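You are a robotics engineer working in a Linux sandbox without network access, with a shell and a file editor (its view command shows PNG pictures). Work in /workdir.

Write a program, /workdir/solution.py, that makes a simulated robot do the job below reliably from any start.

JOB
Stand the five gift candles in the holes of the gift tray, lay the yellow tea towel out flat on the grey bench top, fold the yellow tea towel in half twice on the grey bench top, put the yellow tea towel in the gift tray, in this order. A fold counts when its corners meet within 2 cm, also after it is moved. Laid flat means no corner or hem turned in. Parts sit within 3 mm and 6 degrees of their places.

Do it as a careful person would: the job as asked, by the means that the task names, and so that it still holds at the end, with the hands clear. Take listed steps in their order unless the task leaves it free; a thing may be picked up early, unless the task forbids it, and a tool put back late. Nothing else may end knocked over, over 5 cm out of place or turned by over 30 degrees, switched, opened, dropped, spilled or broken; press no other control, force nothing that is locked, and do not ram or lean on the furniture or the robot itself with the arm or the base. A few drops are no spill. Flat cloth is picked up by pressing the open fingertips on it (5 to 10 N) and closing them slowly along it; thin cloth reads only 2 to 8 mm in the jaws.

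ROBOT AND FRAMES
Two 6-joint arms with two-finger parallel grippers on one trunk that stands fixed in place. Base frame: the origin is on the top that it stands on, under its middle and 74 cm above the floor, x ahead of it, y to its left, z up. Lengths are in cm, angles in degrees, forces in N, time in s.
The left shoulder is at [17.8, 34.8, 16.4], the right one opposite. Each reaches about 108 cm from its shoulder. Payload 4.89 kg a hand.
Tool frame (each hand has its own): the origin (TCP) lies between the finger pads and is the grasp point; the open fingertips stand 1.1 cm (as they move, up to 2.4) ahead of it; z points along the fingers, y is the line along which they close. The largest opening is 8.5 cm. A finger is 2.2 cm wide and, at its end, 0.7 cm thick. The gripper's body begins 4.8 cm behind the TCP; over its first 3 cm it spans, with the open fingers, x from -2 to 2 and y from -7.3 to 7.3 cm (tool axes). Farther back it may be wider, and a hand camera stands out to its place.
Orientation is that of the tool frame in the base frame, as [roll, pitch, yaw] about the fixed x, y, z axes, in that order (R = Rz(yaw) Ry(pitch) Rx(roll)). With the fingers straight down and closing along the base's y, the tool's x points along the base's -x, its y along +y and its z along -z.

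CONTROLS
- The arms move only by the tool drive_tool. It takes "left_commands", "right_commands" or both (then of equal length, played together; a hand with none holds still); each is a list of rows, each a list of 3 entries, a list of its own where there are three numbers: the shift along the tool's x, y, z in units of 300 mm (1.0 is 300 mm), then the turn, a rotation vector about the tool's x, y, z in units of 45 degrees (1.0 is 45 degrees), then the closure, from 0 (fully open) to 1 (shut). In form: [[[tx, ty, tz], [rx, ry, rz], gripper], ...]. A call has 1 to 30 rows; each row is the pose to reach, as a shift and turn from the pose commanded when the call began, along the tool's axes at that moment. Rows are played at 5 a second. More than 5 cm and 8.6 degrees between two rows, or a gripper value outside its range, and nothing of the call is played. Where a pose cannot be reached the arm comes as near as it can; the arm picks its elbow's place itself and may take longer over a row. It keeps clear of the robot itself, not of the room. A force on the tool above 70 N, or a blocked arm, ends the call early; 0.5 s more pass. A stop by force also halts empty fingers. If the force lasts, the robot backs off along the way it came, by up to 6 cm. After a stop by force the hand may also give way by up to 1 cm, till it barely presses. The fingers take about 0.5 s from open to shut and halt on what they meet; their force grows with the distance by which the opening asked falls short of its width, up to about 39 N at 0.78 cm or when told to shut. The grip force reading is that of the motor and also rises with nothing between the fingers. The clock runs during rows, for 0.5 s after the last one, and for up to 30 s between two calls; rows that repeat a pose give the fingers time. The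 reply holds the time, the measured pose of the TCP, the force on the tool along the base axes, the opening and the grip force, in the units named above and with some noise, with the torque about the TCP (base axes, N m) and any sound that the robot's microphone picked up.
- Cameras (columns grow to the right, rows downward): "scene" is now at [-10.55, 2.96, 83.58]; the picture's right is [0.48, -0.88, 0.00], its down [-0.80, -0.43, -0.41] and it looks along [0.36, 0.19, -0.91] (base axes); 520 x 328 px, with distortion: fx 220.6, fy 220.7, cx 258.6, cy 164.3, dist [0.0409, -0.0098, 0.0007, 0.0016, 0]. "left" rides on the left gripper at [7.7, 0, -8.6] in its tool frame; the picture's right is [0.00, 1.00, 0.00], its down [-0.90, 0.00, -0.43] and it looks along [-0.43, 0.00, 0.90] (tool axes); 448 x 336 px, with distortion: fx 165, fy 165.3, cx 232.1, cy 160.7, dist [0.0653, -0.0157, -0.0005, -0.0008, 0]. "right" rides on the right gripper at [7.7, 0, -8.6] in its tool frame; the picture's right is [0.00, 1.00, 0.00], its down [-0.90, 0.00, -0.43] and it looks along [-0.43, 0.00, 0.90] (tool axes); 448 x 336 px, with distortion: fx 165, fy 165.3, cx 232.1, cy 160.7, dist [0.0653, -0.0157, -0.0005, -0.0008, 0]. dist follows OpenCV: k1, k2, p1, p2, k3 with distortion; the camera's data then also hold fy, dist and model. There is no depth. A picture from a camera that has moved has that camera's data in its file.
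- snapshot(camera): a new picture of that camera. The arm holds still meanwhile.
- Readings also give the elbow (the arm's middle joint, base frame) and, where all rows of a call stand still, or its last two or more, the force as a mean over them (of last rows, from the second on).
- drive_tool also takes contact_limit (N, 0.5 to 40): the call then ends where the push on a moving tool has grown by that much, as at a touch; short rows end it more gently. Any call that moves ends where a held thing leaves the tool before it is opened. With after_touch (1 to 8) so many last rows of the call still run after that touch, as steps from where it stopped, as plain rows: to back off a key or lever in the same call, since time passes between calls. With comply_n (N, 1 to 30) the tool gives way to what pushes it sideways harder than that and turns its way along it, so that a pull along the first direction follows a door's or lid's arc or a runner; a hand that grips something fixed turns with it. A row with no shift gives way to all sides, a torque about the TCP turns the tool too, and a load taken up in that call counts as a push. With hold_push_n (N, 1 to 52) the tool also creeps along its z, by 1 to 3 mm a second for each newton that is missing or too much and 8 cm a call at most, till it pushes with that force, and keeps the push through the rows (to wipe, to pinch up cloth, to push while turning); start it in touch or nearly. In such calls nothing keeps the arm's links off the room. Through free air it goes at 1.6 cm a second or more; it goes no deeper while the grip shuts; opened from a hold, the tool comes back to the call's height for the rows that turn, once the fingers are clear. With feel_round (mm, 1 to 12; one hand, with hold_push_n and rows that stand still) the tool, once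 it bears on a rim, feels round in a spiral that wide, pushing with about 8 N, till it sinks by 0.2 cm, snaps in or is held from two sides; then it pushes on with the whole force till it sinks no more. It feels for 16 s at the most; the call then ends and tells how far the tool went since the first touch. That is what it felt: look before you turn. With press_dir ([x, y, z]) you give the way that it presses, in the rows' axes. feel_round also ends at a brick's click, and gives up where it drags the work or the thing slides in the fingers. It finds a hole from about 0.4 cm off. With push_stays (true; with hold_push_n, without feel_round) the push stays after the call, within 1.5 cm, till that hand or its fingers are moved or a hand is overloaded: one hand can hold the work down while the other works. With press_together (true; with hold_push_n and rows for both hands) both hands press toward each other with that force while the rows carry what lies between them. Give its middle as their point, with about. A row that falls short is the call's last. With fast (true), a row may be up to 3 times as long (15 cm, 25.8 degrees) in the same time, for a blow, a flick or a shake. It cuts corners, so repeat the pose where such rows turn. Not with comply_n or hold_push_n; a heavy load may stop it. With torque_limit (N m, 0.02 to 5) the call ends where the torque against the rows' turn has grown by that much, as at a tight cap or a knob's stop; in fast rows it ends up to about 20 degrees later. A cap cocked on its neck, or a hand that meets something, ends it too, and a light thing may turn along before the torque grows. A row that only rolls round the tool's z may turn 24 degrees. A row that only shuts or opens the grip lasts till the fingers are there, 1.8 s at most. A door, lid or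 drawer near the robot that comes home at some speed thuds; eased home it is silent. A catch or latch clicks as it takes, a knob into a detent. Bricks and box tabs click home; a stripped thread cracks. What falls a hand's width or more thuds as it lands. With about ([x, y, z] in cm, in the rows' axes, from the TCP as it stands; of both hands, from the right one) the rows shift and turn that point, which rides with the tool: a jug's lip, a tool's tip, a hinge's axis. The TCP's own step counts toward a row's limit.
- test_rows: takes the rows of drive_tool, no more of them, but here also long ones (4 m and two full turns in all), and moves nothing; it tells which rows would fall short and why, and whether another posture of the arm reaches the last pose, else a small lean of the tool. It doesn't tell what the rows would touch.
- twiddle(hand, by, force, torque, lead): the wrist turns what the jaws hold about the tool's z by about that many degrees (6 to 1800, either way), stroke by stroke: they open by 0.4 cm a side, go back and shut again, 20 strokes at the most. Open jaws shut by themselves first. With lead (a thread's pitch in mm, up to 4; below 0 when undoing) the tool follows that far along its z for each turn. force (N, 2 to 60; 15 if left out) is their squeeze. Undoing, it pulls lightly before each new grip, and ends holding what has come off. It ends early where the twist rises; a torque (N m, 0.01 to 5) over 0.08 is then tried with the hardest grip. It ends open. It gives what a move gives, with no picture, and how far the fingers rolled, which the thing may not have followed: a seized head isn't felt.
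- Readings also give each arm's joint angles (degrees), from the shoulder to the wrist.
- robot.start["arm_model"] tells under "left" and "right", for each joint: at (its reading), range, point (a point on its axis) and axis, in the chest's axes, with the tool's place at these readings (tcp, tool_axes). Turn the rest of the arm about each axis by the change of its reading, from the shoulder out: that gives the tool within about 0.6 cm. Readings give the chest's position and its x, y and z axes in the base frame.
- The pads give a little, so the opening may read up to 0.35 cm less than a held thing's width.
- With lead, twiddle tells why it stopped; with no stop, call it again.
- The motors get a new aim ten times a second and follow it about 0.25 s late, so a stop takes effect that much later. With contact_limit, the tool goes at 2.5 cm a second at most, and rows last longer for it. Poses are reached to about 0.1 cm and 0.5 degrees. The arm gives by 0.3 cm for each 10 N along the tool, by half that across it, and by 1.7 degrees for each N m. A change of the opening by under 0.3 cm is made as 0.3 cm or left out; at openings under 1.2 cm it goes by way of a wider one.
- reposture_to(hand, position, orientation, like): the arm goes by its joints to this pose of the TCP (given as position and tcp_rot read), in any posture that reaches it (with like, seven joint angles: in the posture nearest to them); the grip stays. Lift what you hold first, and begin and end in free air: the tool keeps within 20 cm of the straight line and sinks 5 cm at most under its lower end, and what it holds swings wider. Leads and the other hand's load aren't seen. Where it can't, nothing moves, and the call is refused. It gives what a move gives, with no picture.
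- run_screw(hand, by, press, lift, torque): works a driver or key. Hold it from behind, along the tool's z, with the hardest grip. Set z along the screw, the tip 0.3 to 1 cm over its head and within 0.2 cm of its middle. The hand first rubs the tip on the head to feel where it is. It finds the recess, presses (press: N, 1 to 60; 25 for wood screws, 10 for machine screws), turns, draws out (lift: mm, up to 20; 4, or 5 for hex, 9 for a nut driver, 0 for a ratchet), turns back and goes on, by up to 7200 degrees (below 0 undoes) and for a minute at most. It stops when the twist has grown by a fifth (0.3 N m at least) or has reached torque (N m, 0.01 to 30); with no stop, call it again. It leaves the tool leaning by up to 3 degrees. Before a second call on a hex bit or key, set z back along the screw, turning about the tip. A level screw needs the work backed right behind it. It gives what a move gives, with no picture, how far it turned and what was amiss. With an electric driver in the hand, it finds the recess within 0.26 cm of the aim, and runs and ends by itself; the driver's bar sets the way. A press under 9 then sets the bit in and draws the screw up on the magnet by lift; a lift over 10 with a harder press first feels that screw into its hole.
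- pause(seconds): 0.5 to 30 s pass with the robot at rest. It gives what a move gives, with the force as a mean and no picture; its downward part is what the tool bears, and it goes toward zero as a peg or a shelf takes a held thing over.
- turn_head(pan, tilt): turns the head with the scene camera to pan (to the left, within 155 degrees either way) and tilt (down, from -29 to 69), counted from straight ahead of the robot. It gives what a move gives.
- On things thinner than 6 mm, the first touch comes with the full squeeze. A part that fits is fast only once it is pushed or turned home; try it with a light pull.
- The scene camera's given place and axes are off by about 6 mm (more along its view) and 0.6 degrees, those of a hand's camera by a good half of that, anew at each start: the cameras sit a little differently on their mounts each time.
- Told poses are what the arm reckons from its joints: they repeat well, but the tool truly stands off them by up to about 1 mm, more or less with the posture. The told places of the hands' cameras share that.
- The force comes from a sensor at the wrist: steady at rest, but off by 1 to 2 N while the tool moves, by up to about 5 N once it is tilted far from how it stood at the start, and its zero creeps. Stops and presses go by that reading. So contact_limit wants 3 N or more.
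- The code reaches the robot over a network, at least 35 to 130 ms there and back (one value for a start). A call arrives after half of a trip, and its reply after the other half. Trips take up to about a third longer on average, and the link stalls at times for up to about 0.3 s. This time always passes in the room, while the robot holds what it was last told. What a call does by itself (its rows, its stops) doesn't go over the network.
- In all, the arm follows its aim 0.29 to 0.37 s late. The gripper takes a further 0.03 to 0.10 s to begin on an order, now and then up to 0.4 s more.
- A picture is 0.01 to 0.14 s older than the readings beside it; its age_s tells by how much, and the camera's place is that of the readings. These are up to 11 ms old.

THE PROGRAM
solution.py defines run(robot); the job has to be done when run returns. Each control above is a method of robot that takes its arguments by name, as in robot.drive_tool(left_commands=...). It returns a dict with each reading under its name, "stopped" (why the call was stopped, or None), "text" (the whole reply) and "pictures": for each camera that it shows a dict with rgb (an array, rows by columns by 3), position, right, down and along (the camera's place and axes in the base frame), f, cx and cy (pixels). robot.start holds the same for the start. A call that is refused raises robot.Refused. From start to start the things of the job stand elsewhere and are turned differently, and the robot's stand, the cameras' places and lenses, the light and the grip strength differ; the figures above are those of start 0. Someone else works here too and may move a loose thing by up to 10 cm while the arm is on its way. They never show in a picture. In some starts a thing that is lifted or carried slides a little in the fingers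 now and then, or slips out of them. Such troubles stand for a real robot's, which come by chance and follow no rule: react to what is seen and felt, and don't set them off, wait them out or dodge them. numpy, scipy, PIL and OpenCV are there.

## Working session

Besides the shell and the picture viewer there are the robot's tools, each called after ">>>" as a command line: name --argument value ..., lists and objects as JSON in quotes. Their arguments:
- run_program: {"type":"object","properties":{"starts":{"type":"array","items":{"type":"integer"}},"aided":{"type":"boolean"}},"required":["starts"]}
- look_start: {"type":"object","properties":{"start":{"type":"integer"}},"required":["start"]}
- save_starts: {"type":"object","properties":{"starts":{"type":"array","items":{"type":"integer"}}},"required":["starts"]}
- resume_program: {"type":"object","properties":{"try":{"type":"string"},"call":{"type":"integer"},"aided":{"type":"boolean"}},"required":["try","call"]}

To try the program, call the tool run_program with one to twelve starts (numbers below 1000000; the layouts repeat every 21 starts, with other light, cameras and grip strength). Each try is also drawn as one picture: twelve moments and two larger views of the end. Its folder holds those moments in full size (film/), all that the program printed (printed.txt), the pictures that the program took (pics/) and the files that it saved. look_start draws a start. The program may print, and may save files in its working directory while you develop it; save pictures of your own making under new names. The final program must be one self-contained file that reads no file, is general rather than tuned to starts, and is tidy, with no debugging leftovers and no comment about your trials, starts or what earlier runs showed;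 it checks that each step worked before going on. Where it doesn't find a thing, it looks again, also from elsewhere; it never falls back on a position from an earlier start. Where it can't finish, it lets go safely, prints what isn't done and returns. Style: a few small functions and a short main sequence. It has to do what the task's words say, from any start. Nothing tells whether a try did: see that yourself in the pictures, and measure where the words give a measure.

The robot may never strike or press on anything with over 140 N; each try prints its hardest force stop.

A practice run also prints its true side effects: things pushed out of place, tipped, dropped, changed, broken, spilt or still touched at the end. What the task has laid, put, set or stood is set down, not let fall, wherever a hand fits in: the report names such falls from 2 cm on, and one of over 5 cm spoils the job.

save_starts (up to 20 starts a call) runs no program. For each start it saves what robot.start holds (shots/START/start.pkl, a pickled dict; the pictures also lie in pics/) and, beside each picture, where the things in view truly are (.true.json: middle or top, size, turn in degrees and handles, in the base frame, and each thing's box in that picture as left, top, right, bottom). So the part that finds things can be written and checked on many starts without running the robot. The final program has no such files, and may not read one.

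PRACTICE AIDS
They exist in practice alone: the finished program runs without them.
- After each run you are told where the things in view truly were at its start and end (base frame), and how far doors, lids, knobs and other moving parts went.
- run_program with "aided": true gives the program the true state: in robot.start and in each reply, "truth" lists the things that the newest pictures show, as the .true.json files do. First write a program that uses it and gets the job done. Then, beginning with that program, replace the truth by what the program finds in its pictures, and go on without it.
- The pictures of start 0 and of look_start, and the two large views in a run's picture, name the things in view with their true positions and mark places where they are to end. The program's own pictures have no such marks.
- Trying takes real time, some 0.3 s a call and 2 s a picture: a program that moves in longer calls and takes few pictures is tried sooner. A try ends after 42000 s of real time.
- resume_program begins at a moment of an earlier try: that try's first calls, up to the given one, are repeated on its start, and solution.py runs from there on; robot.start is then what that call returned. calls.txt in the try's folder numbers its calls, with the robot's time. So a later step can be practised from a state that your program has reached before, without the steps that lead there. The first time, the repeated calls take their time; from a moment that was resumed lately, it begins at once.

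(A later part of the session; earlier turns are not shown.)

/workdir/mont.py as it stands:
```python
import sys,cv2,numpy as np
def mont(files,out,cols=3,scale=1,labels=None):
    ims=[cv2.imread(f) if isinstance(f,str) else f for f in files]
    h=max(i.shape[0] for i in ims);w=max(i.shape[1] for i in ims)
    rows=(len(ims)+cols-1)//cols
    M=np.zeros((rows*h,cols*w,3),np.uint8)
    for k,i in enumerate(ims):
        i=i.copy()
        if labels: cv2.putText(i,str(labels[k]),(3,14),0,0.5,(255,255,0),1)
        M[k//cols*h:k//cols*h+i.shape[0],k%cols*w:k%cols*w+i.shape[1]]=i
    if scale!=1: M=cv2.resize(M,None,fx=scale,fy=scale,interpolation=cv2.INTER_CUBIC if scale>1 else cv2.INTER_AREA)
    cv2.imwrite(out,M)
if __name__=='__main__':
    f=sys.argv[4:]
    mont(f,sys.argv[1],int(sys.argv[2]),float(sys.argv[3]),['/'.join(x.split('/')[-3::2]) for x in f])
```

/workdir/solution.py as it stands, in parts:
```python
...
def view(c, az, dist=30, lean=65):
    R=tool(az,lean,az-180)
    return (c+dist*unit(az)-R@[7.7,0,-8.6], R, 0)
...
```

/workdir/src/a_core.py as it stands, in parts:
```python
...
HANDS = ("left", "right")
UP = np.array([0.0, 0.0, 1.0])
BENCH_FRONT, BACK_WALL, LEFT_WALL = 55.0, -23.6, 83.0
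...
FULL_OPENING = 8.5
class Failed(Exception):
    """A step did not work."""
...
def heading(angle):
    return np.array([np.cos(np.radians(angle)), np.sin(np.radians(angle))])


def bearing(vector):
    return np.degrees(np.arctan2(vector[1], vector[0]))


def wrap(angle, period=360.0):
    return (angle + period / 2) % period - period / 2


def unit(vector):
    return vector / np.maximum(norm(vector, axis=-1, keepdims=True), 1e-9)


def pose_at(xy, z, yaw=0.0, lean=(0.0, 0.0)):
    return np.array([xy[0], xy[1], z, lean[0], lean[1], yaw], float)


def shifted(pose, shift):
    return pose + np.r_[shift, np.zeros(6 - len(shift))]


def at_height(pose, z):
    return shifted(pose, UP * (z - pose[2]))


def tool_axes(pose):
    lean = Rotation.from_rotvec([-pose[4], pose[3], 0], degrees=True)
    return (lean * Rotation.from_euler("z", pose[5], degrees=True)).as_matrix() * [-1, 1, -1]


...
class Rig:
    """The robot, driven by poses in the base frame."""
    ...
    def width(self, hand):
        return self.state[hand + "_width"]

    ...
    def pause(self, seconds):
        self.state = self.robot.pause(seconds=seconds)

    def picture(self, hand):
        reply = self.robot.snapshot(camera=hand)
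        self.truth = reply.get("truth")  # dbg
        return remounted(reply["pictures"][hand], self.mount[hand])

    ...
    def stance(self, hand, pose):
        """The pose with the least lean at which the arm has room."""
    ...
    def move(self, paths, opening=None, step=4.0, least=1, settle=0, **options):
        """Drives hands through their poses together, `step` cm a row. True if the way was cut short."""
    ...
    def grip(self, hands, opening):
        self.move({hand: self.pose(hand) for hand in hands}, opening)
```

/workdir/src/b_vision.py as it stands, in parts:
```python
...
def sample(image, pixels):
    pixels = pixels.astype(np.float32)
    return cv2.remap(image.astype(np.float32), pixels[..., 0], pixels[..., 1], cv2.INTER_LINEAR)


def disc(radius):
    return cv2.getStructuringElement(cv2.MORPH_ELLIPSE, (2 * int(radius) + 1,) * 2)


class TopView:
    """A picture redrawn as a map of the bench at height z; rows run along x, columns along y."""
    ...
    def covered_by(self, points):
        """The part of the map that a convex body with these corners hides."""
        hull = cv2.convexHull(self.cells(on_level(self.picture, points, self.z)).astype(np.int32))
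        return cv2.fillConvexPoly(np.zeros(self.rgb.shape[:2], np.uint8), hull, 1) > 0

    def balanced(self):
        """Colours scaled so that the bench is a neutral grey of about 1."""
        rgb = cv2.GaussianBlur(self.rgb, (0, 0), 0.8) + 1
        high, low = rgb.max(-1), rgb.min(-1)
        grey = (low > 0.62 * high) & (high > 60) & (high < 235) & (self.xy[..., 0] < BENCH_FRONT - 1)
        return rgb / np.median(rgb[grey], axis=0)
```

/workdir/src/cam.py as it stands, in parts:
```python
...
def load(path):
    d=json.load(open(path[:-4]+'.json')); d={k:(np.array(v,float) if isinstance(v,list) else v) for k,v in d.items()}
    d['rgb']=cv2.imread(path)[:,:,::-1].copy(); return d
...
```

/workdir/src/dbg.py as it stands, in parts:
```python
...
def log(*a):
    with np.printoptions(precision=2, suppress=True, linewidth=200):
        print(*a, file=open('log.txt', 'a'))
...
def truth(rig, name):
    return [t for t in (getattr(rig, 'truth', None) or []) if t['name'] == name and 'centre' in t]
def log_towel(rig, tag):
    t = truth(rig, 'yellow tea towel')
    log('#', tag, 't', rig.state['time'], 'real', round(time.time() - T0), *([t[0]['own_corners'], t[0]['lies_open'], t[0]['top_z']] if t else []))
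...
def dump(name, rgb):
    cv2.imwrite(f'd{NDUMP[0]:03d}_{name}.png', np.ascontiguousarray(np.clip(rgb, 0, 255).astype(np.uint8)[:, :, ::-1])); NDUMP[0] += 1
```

View /workdir/v/a.png

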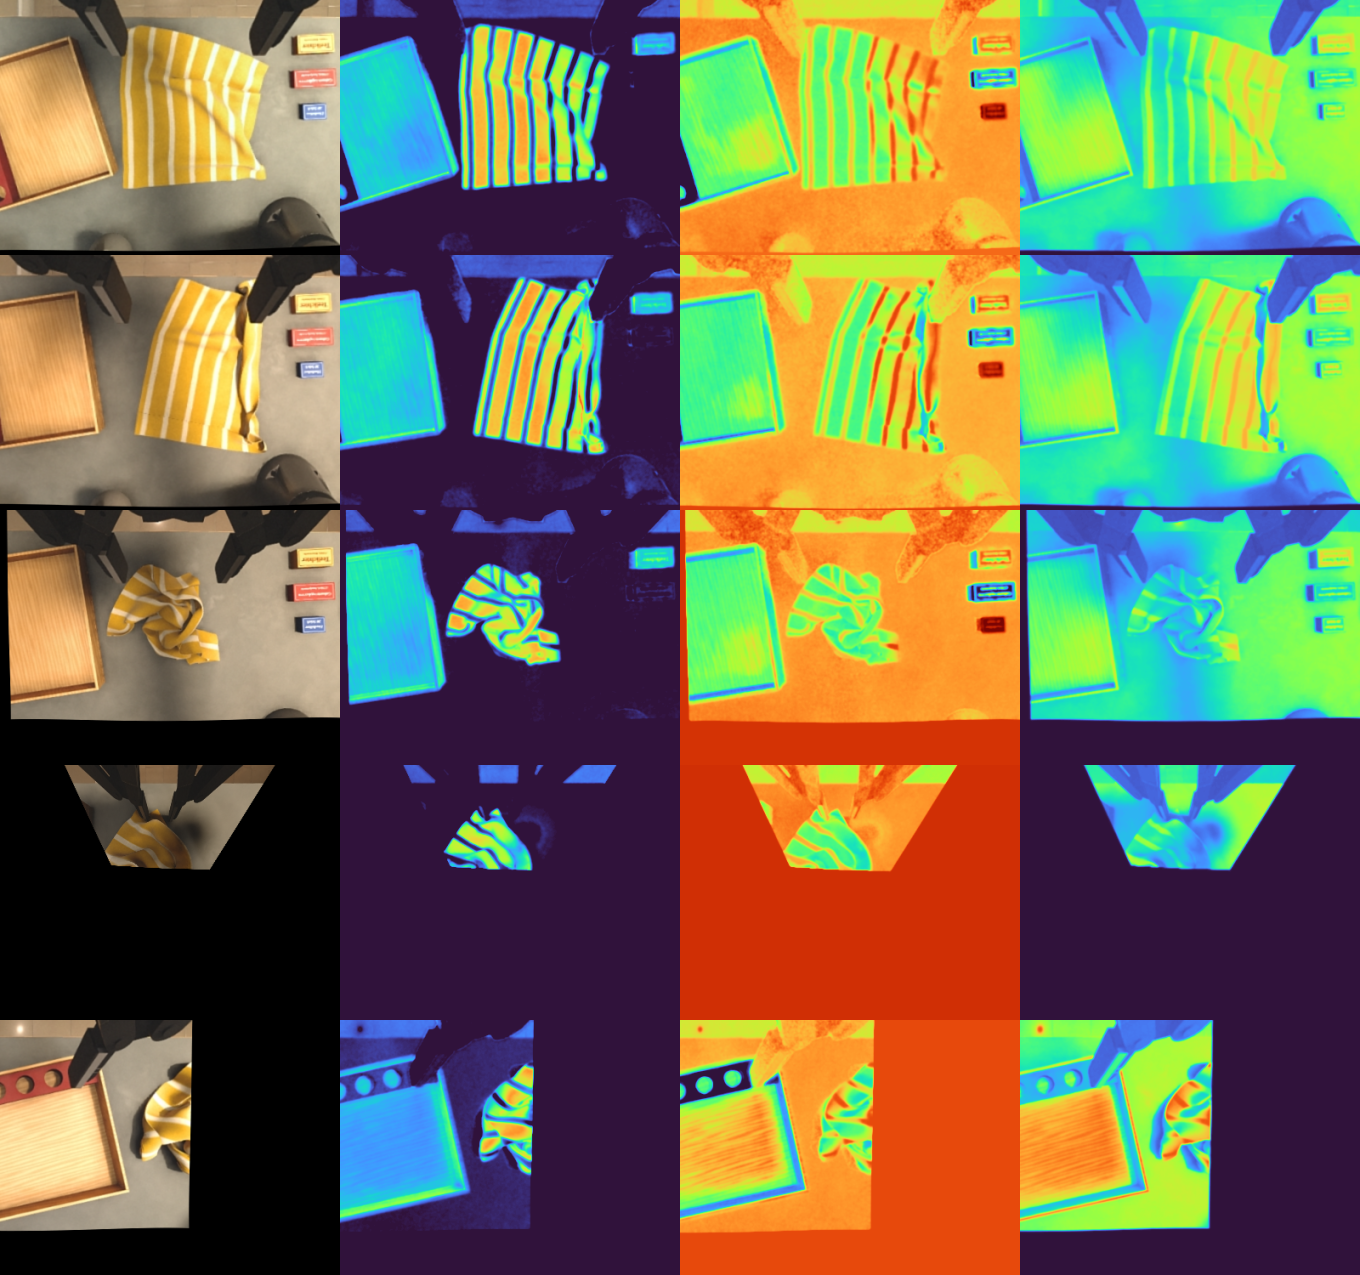

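```bash
cd /workdir; cat > src/tray_stub.py <<'E'
class Tray:
    def __init__(self, middle, yaw): self.middle, self.yaw = np.array(middle[:2], float), yaw
    def points(self, local):
        local = np.asarray(local, float)
        return Rotation.from_euler("z", self.yaw, degrees=True).apply(local.reshape(-1, 3)).reshape(local.shape) + np.r_[self.middle, 0]
    def box(self, margin=0.0):
        return self.points(list(itertools.product((-15 - margin, 15 + margin), (-16 - margin, 16 + margin), (0, 3))))
    def distance(self, xy):
        local = np.stack([(xy[..., :2] - self.middle) @ heading(self.yaw + a) for a in (0, 90)], -1)
        return norm(np.maximum(abs(local) - [15, 16], 0), axis=-1)
E
cat > src/e_towel.py <<'E'


# ---------------------------------------------------------------- seeing the towel

TOWEL_LENGTH, TOWEL_WIDTH = 48.0, 33.6
LANE = -15.5        # y of the middle of the free strip of bench between the tray and the right arm
CLOTH_LEVEL = 2.7   # height of the TCP when shut fingers just clear the bench


class Towel:
    """The towel's outline in one picture."""

    def __init__(self, picture, tray, z=0.2):
        self.view = view = TopView(picture, z)
        red, green, blue = np.moveaxis(view.balanced(), -1, 0)
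        self.yellowness = (green - blue) / (green + 0.03)
        yellow = (self.yellowness > 0.26) & (green > 0.66 * red) & (green < 1.1 * red)
        yellow &= ~view.covered_by(tray.box(0.5)) & (view.xy[..., 0] < BENCH_FRONT + 1.5)
        yellow = cv2.morphologyEx(yellow.astype(np.uint8), cv2.MORPH_OPEN, disc(1))
        labels, count = ndimage.label(cv2.morphologyEx(yellow, cv2.MORPH_CLOSE, disc(1.4 * view.SCALE)))
        sizes = ndimage.sum(self.yellowness > 0.4, labels, range(1, count + 1))
        if count == 0 or sizes.max() < 5 * view.SCALE ** 2:
            raise Failed("the towel is not in view")
        self.mask = ndimage.binary_fill_holes(labels == 1 + sizes.argmax())
        self.area, self.middle = self.mask.sum() / view.SCALE ** 2, view.xy[self.mask].mean(0)
        cells = cv2.findContours(self.mask.astype(np.uint8), cv2.RETR_EXTERNAL, cv2.CHAIN_APPROX_NONE)[0][0][:, 0]
        self.outline = view.xy[cells[:, 1], cells[:, 0]]

    def corners(self):
        """Points of the outline, each as (place, unit vector into the cloth, angle)."""
        points = ndimage.gaussian_filter1d(self.outline, 1, axis=0, mode="wrap")
        a, b = (unit(np.roll(points, k, axis=0) - points) for k in (18, -18))
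        angle = np.degrees(np.arctan2(a[:, 0] * b[:, 1] - a[:, 1] * b[:, 0], np.sum(a * b, 1))) % 360
        sharp = (angle == ndimage.minimum_filter1d(angle, 25, mode="wrap")) & (angle < 135)
        return [(self.outline[i], unit(a[i] + b[i]), angle[i]) for i in np.flatnonzero(sharp)]

    def stripes(self, a, b):
        """How many white stripes cross the line from a to b."""
        line = sample(self.yellowness, self.view.cells(np.linspace(a, b, 200))[None])[0]
        return ndimage.label(line < 0.5 * np.median(line))[1]


def park(rig, *hands):
    places = {"left": (46, 24), "right": (46, -52)}
    rig.move({hand: [rig.stance(hand, at_height(rig.pose(hand), max(rig.pose(hand)[2], 14))),
                     pose_at(places[hand], 22)] for hand in hands})


def look_down(rig, hand, xy, height):
    """A picture with the hand's camera straight above xy."""
    rig.move({hand: pose_at(np.add(xy, (3.3, 0)), height - 11, 0, (25, 0))}, FULL_OPENING)
    return rig.picture(hand)


def survey_towel(rig, tray):
    park(rig, "left")
    towel = Towel(look_down(rig, "right", (47, LANE), 50), tray)
    show_towel(rig, towel, "survey")  # dbg
    return towel


# ---------------------------------------------------------------- handling cloth

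def pinch(rig, spots, opening=4.2):
    """Presses the open fingertips on the cloth and closes them along it; spots maps hands to (xy, yaw)."""
    poses = {hand: rig.stance(hand, pose_at(xy, CLOTH_LEVEL, yaw)) for hand, (xy, yaw) in spots.items()}
    rig.move({hand: [at_height(pose, 13), at_height(pose, 5)] for hand, pose in poses.items()}, opening)
    for hand, pose in poses.items():
        rig.move({hand: at_height(pose, 1.5)}, step=0.4, contact_limit=5)
    rig.move({hand: shifted(rig.pose(hand), -0.1 * UP) for hand in poses}, 0, least=8, settle=1)
    if not holds_cloth(rig, poses):
        raise Failed("the fingers caught no cloth")


def holds_cloth(rig, hands):
    return all(rig.width(hand) > 0.08 for hand in hands)


def carry(rig, paths, step=3.0, **options):
    cut_short = rig.move(paths, step=step, **options)
    if not holds_cloth(rig, paths):
        raise Failed("the towel slipped out")
    return cut_short


def let_go(rig, *hands):
    rig.grip(hands, 4.0)
    rig.move({hand: shifted(rig.pose(hand), -8 * tool_axes(rig.pose(hand))[:, 2]) for hand in hands}, step=2.5)


def corner_spot(corner, depth=2.4):
    place, inward, _ = corner
    return place + depth * inward, wrap(bearing(inward), 180)


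def abreast(rig, x, z, span, y=LANE):
    """Poses of both hands side by side, `span` apart."""
    return {hand: rig.stance(hand, pose_at((x, y + side * span / 2), z, rig.pose(hand)[5]))
            for hand, side in zip(HANDS, (1, -1))}


def joined(*steps):
    return {hand: [step[hand] for step in steps] for hand in steps[0]}


def stretch(rig, x, z, slack, most):
    """Draws the hands apart till the cloth between them is taut; gives their distance."""
    carry(rig, abreast(rig, x, z, slack))
    carry(rig, abreast(rig, x, z, most), step=0.4, contact_limit=3.5)
    return norm((rig.pose("left") - rig.pose("right"))[:3])


# ---------------------------------------------------------------- spreading the towel

def take_lowest_corner(rig, tray, holder, taker):
    """Lets the towel hang from one hand, trails its lowest corner on the bench and pinches that."""
    side = 1 if holder == "left" else -1
    start, end = np.array([25, LANE - 2 - 11 * side]), np.array([48, LANE - 2 + 14 * side])
    now = rig.pose(holder)
    park(rig, taker)
    carry(rig, {holder: [rig.stance(holder, pose_at(xy, z, now[5]))
                         for xy, z in (((now[:2] + (40, LANE)) / 2, 30), (start, 62))]})
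    rig.pause(1)
    carry(rig, {holder: rig.stance(holder, pose_at(end, 30, now[5]))}, step=2.5)
    towel = Towel(look_down(rig, taker, (35, start[1]), 32), tray)
    show_towel(rig, towel, "trail")  # dbg
    corner = min(towel.corners(), key=lambda c: c[0] @ unit(end - start))
    log("tip", corner)  # dbg
    pinch(rig, {taker: corner_spot(corner)})


def take_diagonal(rig, tray, towel):
    """Ends with two opposite corners in the hands; gives their distance."""
    free = [c for c in towel.corners() if tray.distance(c[0]) > 4]
    corner = max(free, key=lambda c: norm(c[0] - towel.middle) - c[2] / 10)
    holder, taker = "right", "left"
    pinch(rig, {holder: corner_spot(corner)})
    for _ in range(4):
        take_lowest_corner(rig, tray, holder, taker)
        span = stretch(rig, 42, 34, 38, 59)
        log("span", span); rig.robot.snapshot(camera="scene"); rig.picture(taker); log_towel(rig, "stretched")  # dbg
        if span > np.hypot(TOWEL_LENGTH, TOWEL_WIDTH) - 5:
            return span
        carry(rig, abreast(rig, 40, 36, 22))
        let_go(rig, holder)
        holder, taker = taker, holder
    raise Failed("found no opposite corners")


def take_short_edge(rig, tray, span):
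    """Lays down the towel that hangs from its diagonal; the left hand then takes the corner next to the right hand's."""
    y = LANE - 2
    low = {"left": pose_at((28, 0), 5, rig.pose("left")[5]),
           "right": rig.stance("right", pose_at((30, y - span / 2 + 2), 8, rig.pose("right")[5]))}
    carry(rig, joined(abreast(rig, 60, 33, span - 2, y), abreast(rig, 60, 21, span - 2, y),
                      abreast(rig, 46, 21, span - 2, y), abreast(rig, 36, 13, span - 2, y), low), step=2.5)
    let_go(rig, "left")
    towel = Towel(look_down(rig, "left", (48, y), 34), tray)
    show_towel(rig, towel, "M")  # dbg
    held = rig.pose("right")[:2]
    near = [c for c in towel.corners() if abs(norm(c[0] - held) - TOWEL_WIDTH + 3) < 5]
    if not near:
        raise Failed("no corner lies next to the held one")
    pinch(rig, {"left": corner_spot(min(near, key=lambda c: bearing(c[0] - held)))})


def lay_flat(rig):
    """Lets the towel hang from a short edge and draws it onto the bench over the front edge."""
    span = stretch(rig, 42, 53, TOWEL_WIDTH - 10, TOWEL_WIDTH) - 1
    log("span", span); rig.robot.snapshot(camera="scene"); rig.picture("left"); log_towel(rig, "stretched")  # dbg
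    carry(rig, abreast(rig, 63, 53, span), step=2)
    carry(rig, joined(*(abreast(rig, x, z, span) for x, z in ((63, 22), (48, 16), (30, 7), (16, CLOTH_LEVEL + 0.3)))), step=2.5)
    rig.picture("left"); log_towel(rig, "laid")  # dbg
    let_go(rig, *HANDS)
E
cat >> src/dbg.py <<'E'
def show_towel(rig, towel, tag):
    log_towel(rig, tag)
    v = towel.view; im = v.rgb.copy()
    cv2.polylines(im, [np.round(v.cells(towel.outline)).astype(np.int32)], True, (0, 0, 255), 1)
    for p, d, a in towel.corners():
        cv2.line(im, tuple(v.cells(p).astype(int).tolist()), tuple(v.cells(p + 2.4 * d).astype(int).tolist()), (255, 0, 0), 1)
    for t in truth(rig, 'yellow tea towel'):
        for c in t['own_corners']:
            cv2.circle(im, tuple(np.round(v.cells(np.array(c))).astype(int).tolist()), 3, (0, 255, 0), 1)
    log('  area', round(towel.area), 'corners', [(*c[0].round(1).tolist(), round(c[2])) for c in towel.corners()])
    dump(tag, im[360:40:-1, 440:90:-1])
E
cat > src/e5.py <<'E'
def run(robot):
    rig = Rig(robot); rig.truth = robot.start['truth']
    t = truth(rig, 'gift tray')[0]; tray = Tray(t['centre'], t['yaw'])
    robot.turn_head(pan=-15, tilt=52)
    rig.grip(HANDS, 0)
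    try:
        towel = survey_towel(rig, tray)
        span = take_diagonal(rig, tray, towel)
        take_short_edge(rig, tray, span)
        lay_flat(rig)
        towel = survey_towel(rig, tray)
        near = towel.outline[abs(towel.outline[:, 1] - towel.middle[1]) < 1]; p = near[near[:, 0].argmin()]
        pinch(rig, {'right': (p + (2, 0), 0)})
        carry(rig, {'right': [shifted(rig.pose('right'), 0.5 * UP), rig.stance('right', pose_at((7.5, p[1]), 3, 0))]}, step=1)
        let_go(rig, 'right')
        survey_towel(rig, tray)
    except Failed as e:
        log('FAILED', e)
E
cat src/a_core.py src/dbg.py src/b_vision.py src/tray_stub.py src/e_towel.py src/e5.py > solution.py
python3 - <<'E'
import sys; sys.path[:0]=['src','.']
from cam import load
exec(open('solution.py').read())
t=Towel(load('runs/007_start12/pics/053_right.png'),Tray((30.7,17.5),107)); print(t.area,t.corners(), t.stripes(np.array([19,-3.5]),np.array([21,-33.])))
E
```

```text
1067.32 [] 6
```

```bash
cd /workdir; sed -i 's/for k in (18, -18))/for k in (-18, 18))/' src/e_towel.py
cat src/a_core.py src/dbg.py src/b_vision.py src/tray_stub.py src/e_towel.py src/e5.py > solution.py
python3 - <<'E'
import sys,types; sys.path[:0]=['src','.']
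from cam import load
exec(open('solution.py').read())
np.set_printoptions(precision=1,suppress=True)
t=Towel(load('runs/007_start12/pics/053_right.png'),Tray((30.7,17.5),107)); print(t.area,t.corners())
rig=Rig(types.SimpleNamespace(start=pickle.load(open('shots/9/start.pkl','rb'))))
for a in [(42,34,38),(42,34,59),(60,33,55),(36,13,55),(42,53,24),(63,53,30),(30,7,30),(16,3,30)]: print(a,abreast(rig,*a))
for h,p in [('right',(25,-6.5,62)),('left',(25,-28.5,62)),('right',(7.5,-15,3))]: print(rig.stance(h,pose_at(p,p[2])))
E
```

```text
1067.32 [(array([ 18.4, -36.2]), array([0.4, 0.9]), np.float64(43.59165130512602)), (array([ 44.2, -36.6]), array([-0.4,  0.9]), np.float64(95.1421507060803)), (array([53.6, -6.2]), array([-0.8, -0.6]), np.float64(99.41747209211972)), (array([16. , -3.2]), array([ 0.7, -0.7]), np.float64(94.59827481112957))]
(42, 34, 38) {'left': array([42. ,  3.5, 34. ,  0. ,  0. ,  0. ]), 'right': array([ 42. , -34.5,  34. ,   0. ,   0. ,   0. ])}
(42, 34, 59) {'left': array([42., 14., 34.,  0.,  0.,  0.]), 'right': array([ 42., -45.,  34.,   0.,   0.,   0.])}
(60, 33, 55) {'left': array([60., 12., 33.,  0.,  0.,  0.]), 'right': array([ 60., -43.,  33.,   0.,   0.,   0.])}
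(36, 13, 55) {'left': array([36., 12., 13.,  0.,  0.,  0.]), 'right': array([ 36., -43.,  13.,   0.,   0.,   0.])}
(42, 53, 24) {'left': array([42. , -3.5, 53. ,  0. ,  0. ,  0. ]), 'right': array([ 42. , -27.5,  53. ,   0. ,   0. ,   0. ])}
(63, 53, 30) {'left': array([ 63. ,  -0.5,  53. , -15.3,  12.9,   0. ]), 'right': array([ 63. , -30.5,  53. ,   0. ,   0. ,   0. ])}
(30, 7, 30) {'left': array([30. , -0.5,  7. ,  0. ,  0. ,  0. ]), 'right': array([ 30. , -30.5,   7. ,   0. ,   0. ,   0. ])}
(16, 3, 30) {'left': array([16. , -0.5,  3. ,  0. ,  0. ,  0. ]), 'right': array([ 16. , -30.5,   3. ,   5.2,  29.5,   0. ])}
[25.  -6.5 62.   0.   0.   0. ]
[ 25.  -28.5  62.   -6.9  39.4   0. ]
[  7.5 -15.    3.    1.7   9.8   0. ]
```

>>> run_program --starts '[1,14,20,17]' --aided true

```text
start 1: the program ran to its end; ended at 83 s after 30 calls; force stops 0; side effects: gs towel is still touched; picture: runs/008_start1/film.png
truly, at the start (base frame, cm): gift tray middle [35.3, 21.2, 1.5], turned -86.0 degrees; gift candle middle [49.9, 48.5, 3.5], turned 97.0 degrees; gift candle middle [43.1, 47.7, 3.5], turned 97.0 degrees; gift candle middle [36.4, 46.8, 3.5], turned 97.0 degrees; gift candle middle [29.6, 46.0, 3.5], turned 97.0 degrees; gift candle middle [23.9, 46.5, 3.5], turned 119.0 degrees; yellow tea towel middle [39.0, -8.9, 2.1], its own corners [[28.8, -15.9, 0.1], [33.8, -7.3, 0.1], [34.6, -0.3, 0.9], [53.5, -11.9, 0.1]], 24% lying open; grey bench top top [15.7, -10.4, 0.0], turned -90.0 degrees; gift tray top [35.1, 24.1, 0.5], turned -86.0 degrees; green t-shirt middle [15.7, 69.3, 3.6], its own corners (two of the hem, then the upper outer ends) [[23.6, 69.0, 0.3], [16.1, 67.1, 0.2], [13.8, 79.3, 0.1], [21.6, 62.2, 0.3]], the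 middle of its top edge [6.3, 74.6, 0.2], 18% lying open; candle board middle [36.4, 46.8, 0.5], turned 97.0 degrees
truly, at the end (base frame, cm): gift tray middle [35.3, 21.2, 1.5], turned -86.0 degrees; gift candle middle [49.9, 48.5, 3.5], turned 97.0 degrees; gift candle middle [43.1, 47.7, 3.5], turned 97.0 degrees; gift candle middle [36.4, 46.8, 3.5], turned 97.0 degrees; gift candle middle [29.6, 46.0, 3.5], turned 97.0 degrees; gift candle middle [23.9, 46.5, 3.5], turned 119.0 degrees; yellow tea towel middle [38.2, -21.1, 0.8], its own corners [[31.3, -49.1, 3.8], [57.5, -28.6, 0.3], [26.1, -1.3, 0.1], [52.7, -12.2, 0.1]], 47% lying open; grey bench top top [15.7, -10.4, 0.0], turned -90.0 degrees; gift tray top [35.1, 24.1, 0.5], turned -86.0 degrees; matchbox middle [33.8, -46.8, 0.8], turned 93.0 degrees; birthday candle pack middle [41.4, -46.8, 0.9], turned 93.0 degrees; green mailer right inner wall middle [39.5, -58.6, 0.2], turned to 0.0 degrees (shut 90.0, open 0.0); tealight pack middle [49.2, -46.8, 1.0], turned 93.0 degrees; green mailer right wall top middle [39.5, -62.1, 0.2], turned to 0.0 degrees (shut 90.0, open 0.0); green mailer right back ear middle [30.5, -66.7, 0.2], turned to 0.0 degrees (shut 90.0, open 0.0); green mailer right outer wall middle [39.5, -65.7, 0.2], turned to -0.0 degrees (shut 90.0, open 0.0)
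truly, parts that move: green mailer right inner wall turns from 90 (shut) to 0 (open) degrees: 0 at the start, 0 to 0 on the way, 0 at the end; green mailer right wall top turns from 90 (shut) to 0 (open) degrees: 0 at the start, 0 to 0 on the way, 0 at the end; green mailer right outer wall turns from 90 (shut) to 0 (open) degrees: -0 at the start, -0 to -0 on the way, -0 at the end; green mailer right front ear turns from 90 (shut) to 0 (open) degrees: -0 at the start, -0 to -0 on the way, -0 at the end; green mailer right back ear turns from 90 (shut) to 0 (open) degrees: 0 at the start, 0 to 0 on the way, 0 at the end

start 14: the program ran to its end; ended at 46 s after 18 calls; force stops 0; side effects: gs towel is still touched; picture: runs/008_start14/film.png
truly, at the start (base frame, cm): gift tray middle [34.6, 19.3, 1.5], turned 88.0 degrees; gift candle middle [45.5, 45.5, 3.5], turned 93.0 degrees; gift candle middle [38.7, 45.1, 3.5], turned 93.0 degrees; gift candle middle [31.9, 44.8, 3.5], turned 93.0 degrees; gift candle middle [22.2, 41.2, 3.5], turned 132.0 degrees; gift candle middle [19.1, 52.2, 1.9], turned 0.0 degrees; yellow tea towel middle [33.3, -10.8, 1.9], its own corners [[23.7, -18.2, 0.1], [28.9, -9.3, 0.1], [28.8, 2.5, 2.8], [49.8, -11.5, 0.1]], 23% lying open; grey bench top top [15.7, -10.3, 0.0], turned -90.0 degrees; gift tray top [34.5, 16.4, 0.5], turned 88.0 degrees; green t-shirt middle [15.6, 69.3, 3.6], its own corners (two of the hem, then the upper outer ends) [[23.6, 69.0, 0.3], [16.1, 67.1, 0.2], [13.8, 79.3, 0.1], [21.6, 62.2, 0.3]], the middle of its top edge [6.3, 74.7, 0.2], 18% lying open; candle board middle [31.9, 44.8, 0.5], turned 93.0 degrees
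truly, at the end (base frame, cm): gift tray middle [34.6, 19.3, 1.5], turned 88.0 degrees; gift candle middle [38.7, 45.1, 3.5], turned 93.0 degrees; gift candle middle [31.9, 44.8, 3.5], turned 93.0 degrees; gift candle middle [22.2, 41.2, 3.5], turned 132.0 degrees; gift candle middle [19.1, 52.2, 1.9], turned 0.0 degrees; yellow tea towel middle [48.3, -24.3, 13.0], its own corners [[46.8, -32.3, 26.9], [46.9, -29.7, 12.8], [35.0, -15.7, 0.1], [42.4, -24.5, 0.1]], 14% lying open; grey bench top top [15.7, -10.3, 0.0], turned -90.0 degrees; gift tray top [34.5, 16.4, 0.5], turned 88.0 degrees; birthday candle pack middle [41.4, -46.8, 0.9], turned 93.0 degrees; tealight pack middle [49.2, -46.8, 1.0], turned 93.0 degrees; matchbox middle [33.8, -46.8, 0.8], turned 93.0 degrees; green mailer right inner wall middle [39.5, -58.6, 0.2], turned to 0.0 degrees (shut 90.0, open 0.0); green mailer right wall top middle [39.5, -62.1, 0.2], turned to 0.0 degrees (shut 90.0, open 0.0); green mailer right outer wall middle [39.5, -65.7, 0.2], turned to -0.0 degrees (shut 90.0, open 0.0)
truly, parts that move: green mailer right inner wall turns from 90 (shut) to 0 (open) degrees: 0 at the start, 0 to 0 on the way, 0 at the end; green mailer right wall top turns from 90 (shut) to 0 (open) degrees: 0 at the start, 0 to 0 on the way, 0 at the end; green mailer right outer wall turns from 90 (shut) to 0 (open) degrees: -0 at the start, -0 to -0 on the way, -0 at the end

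start 20: the program ran to its end; ended at 51 s after 18 calls; force stops 0; side effects: gs towel is still touched; picture: runs/008_start20/film.png
truly, at the start (base frame, cm): gift tray middle [33.9, 19.5, 1.5], turned 89.0 degrees; gift candle middle [49.5, 41.2, 3.5], turned -18.0 degrees; gift candle middle [43.3, 43.6, 3.5], turned 87.0 degrees; gift candle middle [35.3, 42.5, 3.5], turned 65.0 degrees; gift candle middle [29.7, 44.3, 3.5], turned 87.0 degrees; gift candle middle [22.4, 47.4, 3.5], turned 67.0 degrees; yellow tea towel middle [36.1, -8.5, 2.0], its own corners [[25.9, -15.3, 0.1], [31.3, -8.0, 0.1], [31.0, -2.6, 0.1], [52.8, -13.3, 0.1]], 24% lying open; grey bench top top [15.7, -10.4, 0.0], turned -90.0 degrees; gift tray top [33.8, 16.6, 0.5], turned 89.0 degrees; green t-shirt middle [15.7, 69.3, 3.6], its own corners (two of the hem, then the upper outer ends) [[23.6, 69.0, 0.3], [16.1, 67.1, 0.2], [13.8, 79.3, 0.1], [21.6, 62.2, 0.3]], the middle of its top edge [6.3, 74.6, 0.2], 18% lying open; candle board middle [36.5, 44.0, 0.5], turned 87.0 degrees
truly, at the end (base frame, cm): gift tray middle [33.9, 19.5, 1.5], turned 89.0 degrees; gift candle middle [35.3, 42.5, 3.5], turned 65.0 degrees; gift candle middle [29.7, 44.3, 3.5], turned 87.0 degrees; gift candle middle [22.4, 47.4, 3.5], turned 67.0 degrees; yellow tea towel middle [49.4, -26.1, 13.9], its own corners [[43.9, -30.6, 25.8], [45.8, -31.0, 20.1], [41.0, -11.1, 0.5], [46.8, -22.1, 0.7]], 13% lying open; grey bench top top [15.7, -10.4, 0.0], turned -90.0 degrees; gift tray top [33.8, 16.6, 0.5], turned 89.0 degrees; tealight pack middle [49.2, -46.8, 1.0], turned 93.0 degrees; birthday candle pack middle [41.4, -46.8, 0.9], turned 93.0 degrees; matchbox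 middle [33.8, -46.8, 0.8], turned 93.0 degrees; green mailer right inner wall middle [39.5, -58.6, 0.2], turned to 0.0 degrees (shut 90.0, open 0.0); green mailer right wall top middle [39.5, -62.1, 0.2], turned to 0.0 degrees (shut 90.0, open 0.0); green mailer right outer wall middle [39.5, -65.7, 0.2], turned to -0.0 degrees (shut 90.0, open 0.0); green mailer right front ear middle [48.6, -66.7, 0.2], turned to -0.0 degrees (shut 90.0, open 0.0)
truly, parts that move: green mailer right inner wall turns from 90 (shut) to 0 (open) degrees: 0 at the start, 0 to 0 on the way, 0 at the end; green mailer right wall top turns from 90 (shut) to 0 (open) degrees: 0 at the start, 0 to 0 on the way, 0 at the end; green mailer right outer wall turns from 90 (shut) to 0 (open) degrees: -0 at the start, -0 to -0 on the way, -0 at the end; green mailer right front ear turns from 90 (shut) to 0 (open) degrees: -0 at the start, -0 to -0 on the way, -0 at the end

start 17: the program ran to its end; ended at 123 s after 47 calls; force stops 0; side effects: gs towel is still touched; picture: runs/008_start17/film.png
truly, at the start (base frame, cm): gift tray middle [30.2, 19.7, 1.5], turned 101.0 degrees; gift candle middle [48.8, 44.6, 3.5], turned 90.0 degrees; gift candle middle [42.0, 44.5, 3.5], turned 90.0 degrees; gift candle middle [35.8, 52.6, 1.9], turned -178.0 degrees; gift candle middle [27.7, 43.7, 3.5], turned 142.0 degrees; gift candle middle [21.6, 44.4, 3.5], turned 90.0 degrees; yellow tea towel middle [32.2, -14.5, 2.0], its own corners [[21.5, -19.4, 0.1], [27.7, -12.0, 0.1], [30.4, 1.8, 0.1], [48.7, -18.0, 0.1]], 24% lying open; grey bench top top [15.7, -10.4, 0.0], turned -90.0 degrees; gift tray top [30.8, 16.8, 0.5], turned 101.0 degrees; tealight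 pack middle [49.2, -46.8, 1.0], turned 93.0 degrees; green t-shirt middle [15.7, 69.3, 3.6], its own corners (two of the hem, then the upper outer ends) [[23.6, 69.0, 0.3], [16.1, 67.1, 0.2], [13.8, 79.3, 0.1], [21.6, 62.2, 0.3]], the middle of its top edge [6.3, 74.6, 0.2], 18% lying open; birthday candle pack middle [41.4, -46.8, 0.9], turned 93.0 degrees; candle board middle [35.2, 44.5, 0.5], turned 90.0 degrees; matchbox middle [33.8, -46.8, 0.8], turned 93.0 degrees
truly, at the end (base frame, cm): gift tray middle [30.2, 19.7, 1.5], turned 101.0 degrees; gift candle middle [48.8, 44.6, 3.5], turned 90.0 degrees; gift candle middle [42.0, 44.5, 3.5], turned 90.0 degrees; gift candle middle [35.8, 52.6, 1.9], turned -178.0 degrees; gift candle middle [27.7, 43.7, 3.5], turned 142.0 degrees; gift candle middle [21.6, 44.4, 3.5], turned 90.0 degrees; yellow tea towel middle [37.6, -17.9, 0.9], its own corners [[29.2, -46.1, 6.9], [55.0, -27.5, 0.3], [23.8, 1.5, 0.1], [54.1, -6.7, 0.1]], 47% lying open; grey bench top top [15.7, -10.4, 0.0], turned -90.0 degrees; gift tray top [30.8, 16.8, 0.5], turned 101.0 degrees; matchbox middle [33.8, -46.8, 0.8], turned 93.0 degrees; birthday candle pack middle [41.4, -46.8, 0.9], turned 93.0 degrees; green mailer right inner wall middle [39.5, -58.6, 0.2], turned to 0.0 degrees (shut 90.0, open 0.0); tealight pack middle [49.2, -46.8, 1.0], turned 93.0 degrees; green mailer right wall top middle [39.5, -62.1, 0.2], turned to 0.0 degrees (shut 90.0, open 0.0); green mailer right back ear middle [30.5, -66.7, 0.2], turned to 0.0 degrees (shut 90.0, open 0.0); green mailer right outer wall middle [39.5, -65.7, 0.2], turned to -0.0 degrees (shut 90.0, open 0.0)
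truly, parts that move: green mailer right inner wall turns from 90 (shut) to 0 (open) degrees: 0 at the start, 0 to 0 on the way, 0 at the end; green mailer right wall top turns from 90 (shut) to 0 (open) degrees: 0 at the start, 0 to 0 on the way, 0 at the end; green mailer right outer wall turns from 90 (shut) to 0 (open) degrees: -0 at the start, -0 to -0 on the way, -0 at the end; green mailer right front ear turns from 90 (shut) to 0 (open) degrees: -0 at the start, -0 to -0 on the way, -0 at the end; green mailer right back ear turns from 90 (shut) to 0 (open) degrees: 0 at the start, 0 to 0 on the way, 0 at the end
```

```bash
cd /workdir; for d in runs/008*; do echo "== $d"; grep -v '^   \. \|^   ! ' $d/log.txt | cut -c1-220; done; head -3 runs/008_start1/log.txt; python3 mont.py v/a.png 6 0.85 runs/008*/d0*.png
```

```text
== runs/008_start1
   !! margin left -1.5 [28.87 75.52 30.18 -0.    0.    0.    0.  ]
   !! margin left -0.4 [28.85 75.52 30.17  1.16 -6.57  0.    0.  ]
# survey t 9.3 real 7 [[28.8, -15.9, 0.1], [33.8, -7.3, 0.1], [34.6, -0.3, 0.9], [53.5, -11.9, 0.1]] 0.24 7.4
  area 387 corners [(30.8, -20.4, 120), (36.2, -20.2, 117), (54.2, -10.4, 114), (33.8, 2.2, 93)]
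# trail t 38.5 real 93 [[43.2, -35.1, 27.5], [42.6, -24.0, 0.3], [26.4, -5.1, 0.1], [42.7, -26.3, 0.1]] 0.25 28.8
  area 483 corners [(49.0, -49.4, 84), (56.4, -49.2, 95), (50.2, -31.4, 119), (47.2, -25.6, 133), (43.6, -16.4, 81), (40.6, -9.6, 122), (26.6, -5.2, 94)]
tip (array([26.6, -5.2]), array([ 0.56, -0.83]), np.float64(93.64348798794187))
span 57.0500350569568
# stretched t 62.0 real 156 [[39.4, -48.3, 28.5], [41.8, -25.1, 4.9], [40.5, 15.2, 31.4], [43.0, -8.8, 10.2]] 0.14 32.6
# M t 75.3 real 195 [[31.6, -49.7, 5.9], [57.1, -28.6, 0.2], [25.4, -1.4, 0.1], [52.2, -11.4, 0.1]] 0.51 6.7
  area 853 corners [(26.0, -1.6, 69), (28.2, -54.4, 64), (56.4, -27.8, 86), (52.0, -11.6, 93), (30.2, 3.6, 113)]
FAILED the fingers caught no cloth
== runs/008_start14
# survey t 8.4 real 7 [[23.7, -18.2, 0.1], [28.9, -9.3, 0.1], [28.8, 2.5, 2.8], [49.8, -11.5, 0.1]] 0.23 7.0
  area 415 corners [(25.2, -21.6, 99), (49.4, -11.2, 113), (27.2, 3.0, 81), (25.8, -6.0, 130), (22.4, -14.6, 129)]
   !! margin right -1.6 [ 26.22 -19.43  13.     0.     0.    64.87   4.2 ]
# trail t 37.9 real 107 [[46.8, -32.3, 26.9], [46.5, -29.3, 13.0], [35.0, -15.7, 0.1], [42.4, -24.5, 0.1]] 0.14 30.6
  area 48 corners [(52.8, -43.0, 12), (42.4, -23.8, 34)]
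tip (array([ 42.4, -23.8]), array([ 0.6, -0.8]), np.float64(34.12461527856193))
   !! left hand out of reach, approached as far as the arm can: row 10 (row 10: the arm would meet the other arm; short by 2.2 cm and 6.0 degrees)
   !! left hand out of reach, approached as far as the arm can: row 3 (row 3: the arm would meet the other arm; short by 0.6 cm and 0.0 degrees)
   !! left hand out of reach, approached as far as the arm can: row 1 (row 1: the arm would meet the other arm; short by 0.4 cm and 0.0 degrees)
FAILED the fingers caught no cloth
== runs/008_start17
# survey t 8.1 real 7 [[21.5, -19.4, 0.1], [27.7, -12.0, 0.1], [30.4, 1.8, 0.1], [48.7, -18.0, 0.1]] 0.24 6.7
  area 380 corners [(22.2, -24.2, 88), (28.4, -23.2, 128), (36.0, -21.0, 128), (48.0, -17.8, 79), (30.4, 1.4, 93), (22.0, -14.0, 135)]
   !! margin right -3.7 [ 23.53 -22.2    9.     0.     0.    56.47   4.2 ]
   !! the right upper arm leant on something, up to 74 N
   !! hardest press of base, trunk or arm so far: 72 N
   !! stopped in row 11 (right hand): the arm was blocked (upper arm on something outside); the commanded pose is now the measured one
   !! margin right -1.5 [ 27.25 -21.56  15.05   3.19  -0.08  51.1    4.2 ]
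   !! hardest press of base, trunk or arm so far: 72 N
   !! hardest press of base, trunk or arm so far: 72 N
   !! hardest press of base, trunk or arm so far: 72 N
   !! hardest press of base, trunk or arm so far: 72 N
   !! hardest press of base, trunk or arm so far: 72 N
   !! hardest press of base, trunk or arm so far: 72 N
   !! hardest press of base, trunk or arm so far: 72 N
# trail t 43.8 real 105 [[46.5, -35.1, 22.4], [48.9, -30.2, 7.5], [31.1, -15.6, 0.1], [39.8, -16.5, 0.3]] 0.18 29.8
  area 397 corners [(49.8, -49.0, 119), (55.6, -49.2, 103), (56.4, -43.2, 116), (42.0, -16.8, 80), (28.6, -17.8, 90)]
tip (array([ 28.6, -17.8]), array([ 0.92, -0.39]), np.float64(89.7272369410452))
   !! hardest press of base, trunk or arm so far: 72 N
   !! hardest press of base, trunk or arm so far: 72 N
   !! hardest press of base, trunk or arm so far: 72 N
   !! hardest press of base, trunk or arm so far: 72 N
   !! hardest press of base, trunk or arm so far: 72 N
span 47.43026354554653
# stretched t 58.8 real 168 [[39.2, -41.8, 26.5], [42.4, -30.0, 12.1], [40.5, 10.0, 30.2], [45.3, -12.8, 13.4]] 0.14 34.5
   !! hardest press of base, trunk or arm so far: 72 N
   !! hardest press of base, trunk or arm so far: 72 N
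   !! hardest press of base, trunk or arm so far: 72 N
   !! hardest press of base, trunk or arm so far: 72 N
   !! hardest press of base, trunk or arm so far: 72 N
   !! hardest press of base, trunk or arm so far: 72 N
   !! hardest press of base, trunk or arm so far: 72 N
# trail t 78.4 real 232 [[31.4, -27.1, 0.1], [43.3, -11.4, 0.1], [43.5, -3.3, 26.1], [47.7, -2.3, 1.7]] 0.24 29.0
  area 296 corners [(31.4, -27.0, 103), (47.2, -17.4, 33), (49.0, -6.6, 126), (56.4, 10.6, 75), (28.4, -21.8, 108)]
tip (array([ 31.4, -27. ]), array([0.33, 0.95]), np.float64(103.12450238845771))
   !! hardest press of base, trunk or arm so far: 72 N
   !! hardest press of base, trunk or arm so far: 72 N
   !! hardest press of base, trunk or arm so far: 72 N
   !! hardest press of base, trunk or arm so far: 72 N
   !! hardest press of base, trunk or arm so far: 72 N
span 56.45003011513812
# stretched t 98.3 real 291 [[41.2, -46.1, 32.8], [41.8, -23.6, 8.6], [37.3, 12.9, 30.1], [44.3, -3.3, 9.7]] 0.14 33.2
   !! hardest press of base, trunk or arm so far: 72 N
   !! hardest press of base, trunk or arm so far: 72 N
   !! hardest press of base, trunk or arm so far: 72 N
   !! hardest press of base, trunk or arm so far: 72 N
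   !! hardest press of base, trunk or arm so far: 72 N
# M t 110.8 real 328 [[29.2, -46.1, 6.8], [54.4, -27.2, 0.3], [23.2, 0.9, 0.4], [53.6, -5.9, 0.1]] 0.49 6.8
  area 805 corners [(28.6, -45.8, 65), (54.4, -27.2, 104), (53.6, -6.6, 92), (24.0, 0.4, 39)]
   !! hardest press of base, trunk or arm so far: 72 N
   !! hardest press of base, trunk or arm so far: 72 N
   !! hardest press of base, trunk or arm so far: 72 N
FAILED the fingers caught no cloth
== runs/008_start20
   !! margin left -1.8 [29.08 75.85 25.51 -0.    0.    0.    0.  ]
   !! margin left -0.8 [29.07 75.86 25.51  1.16 -6.57  0.    0.  ]
# survey t 9.0 real 7 [[25.9, -15.3, 0.1], [31.3, -8.0, 0.1], [31.0, -2.6, 0.1], [52.8, -13.3, 0.1]] 0.24 7.6
  area 393 corners [(27.0, -18.8, 104), (33.0, -18.4, 112), (52.0, -13.0, 97), (31.4, 2.4, 102)]
# trail t 38.0 real 112 [[43.2, -30.2, 24.4], [43.9, -28.4, 20.5], [41.0, -11.0, 0.3], [46.7, -21.9, 0.7]] 0.13 30.1
  area 13 corners [(52.8, -48.6, 5), (51.4, -39.6, 23)]
tip (array([ 51.4, -39.6]), array([ 0.44, -0.9 ]), np.float64(23.408224501172647))
   !! left hand out of reach, approached as far as the arm can: row 8 (row 8: the arm would meet the other arm; short by 2.4 cm and 5.0 degrees)
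   !! left hand out of reach, approached as far as the arm can: row 1 (row 1: the arm would meet the other arm; short by 0.4 cm and 1.0 degrees)
   !! left hand out of reach, approached as far as the arm can: row 1 (row 1: the arm would meet the other arm; short by 0.4 cm and 1.0 degrees)
FAILED the fingers caught no cloth
   !! margin left -1.5 [28.87 75.52 30.18 -0.    0.    0.    0.  ]
   . t=3.3 left [28.85 75.52 30.17 -0.    0.    0.  ] F [-0.3, 0.1, 0.1] w 0.0 27.3
   . t=3.3 right [47.39 -3.34 34.74 -0.1   0.   -0.1 ] F [0.2, 0.2, 0.0] w 0.0 32.3
```

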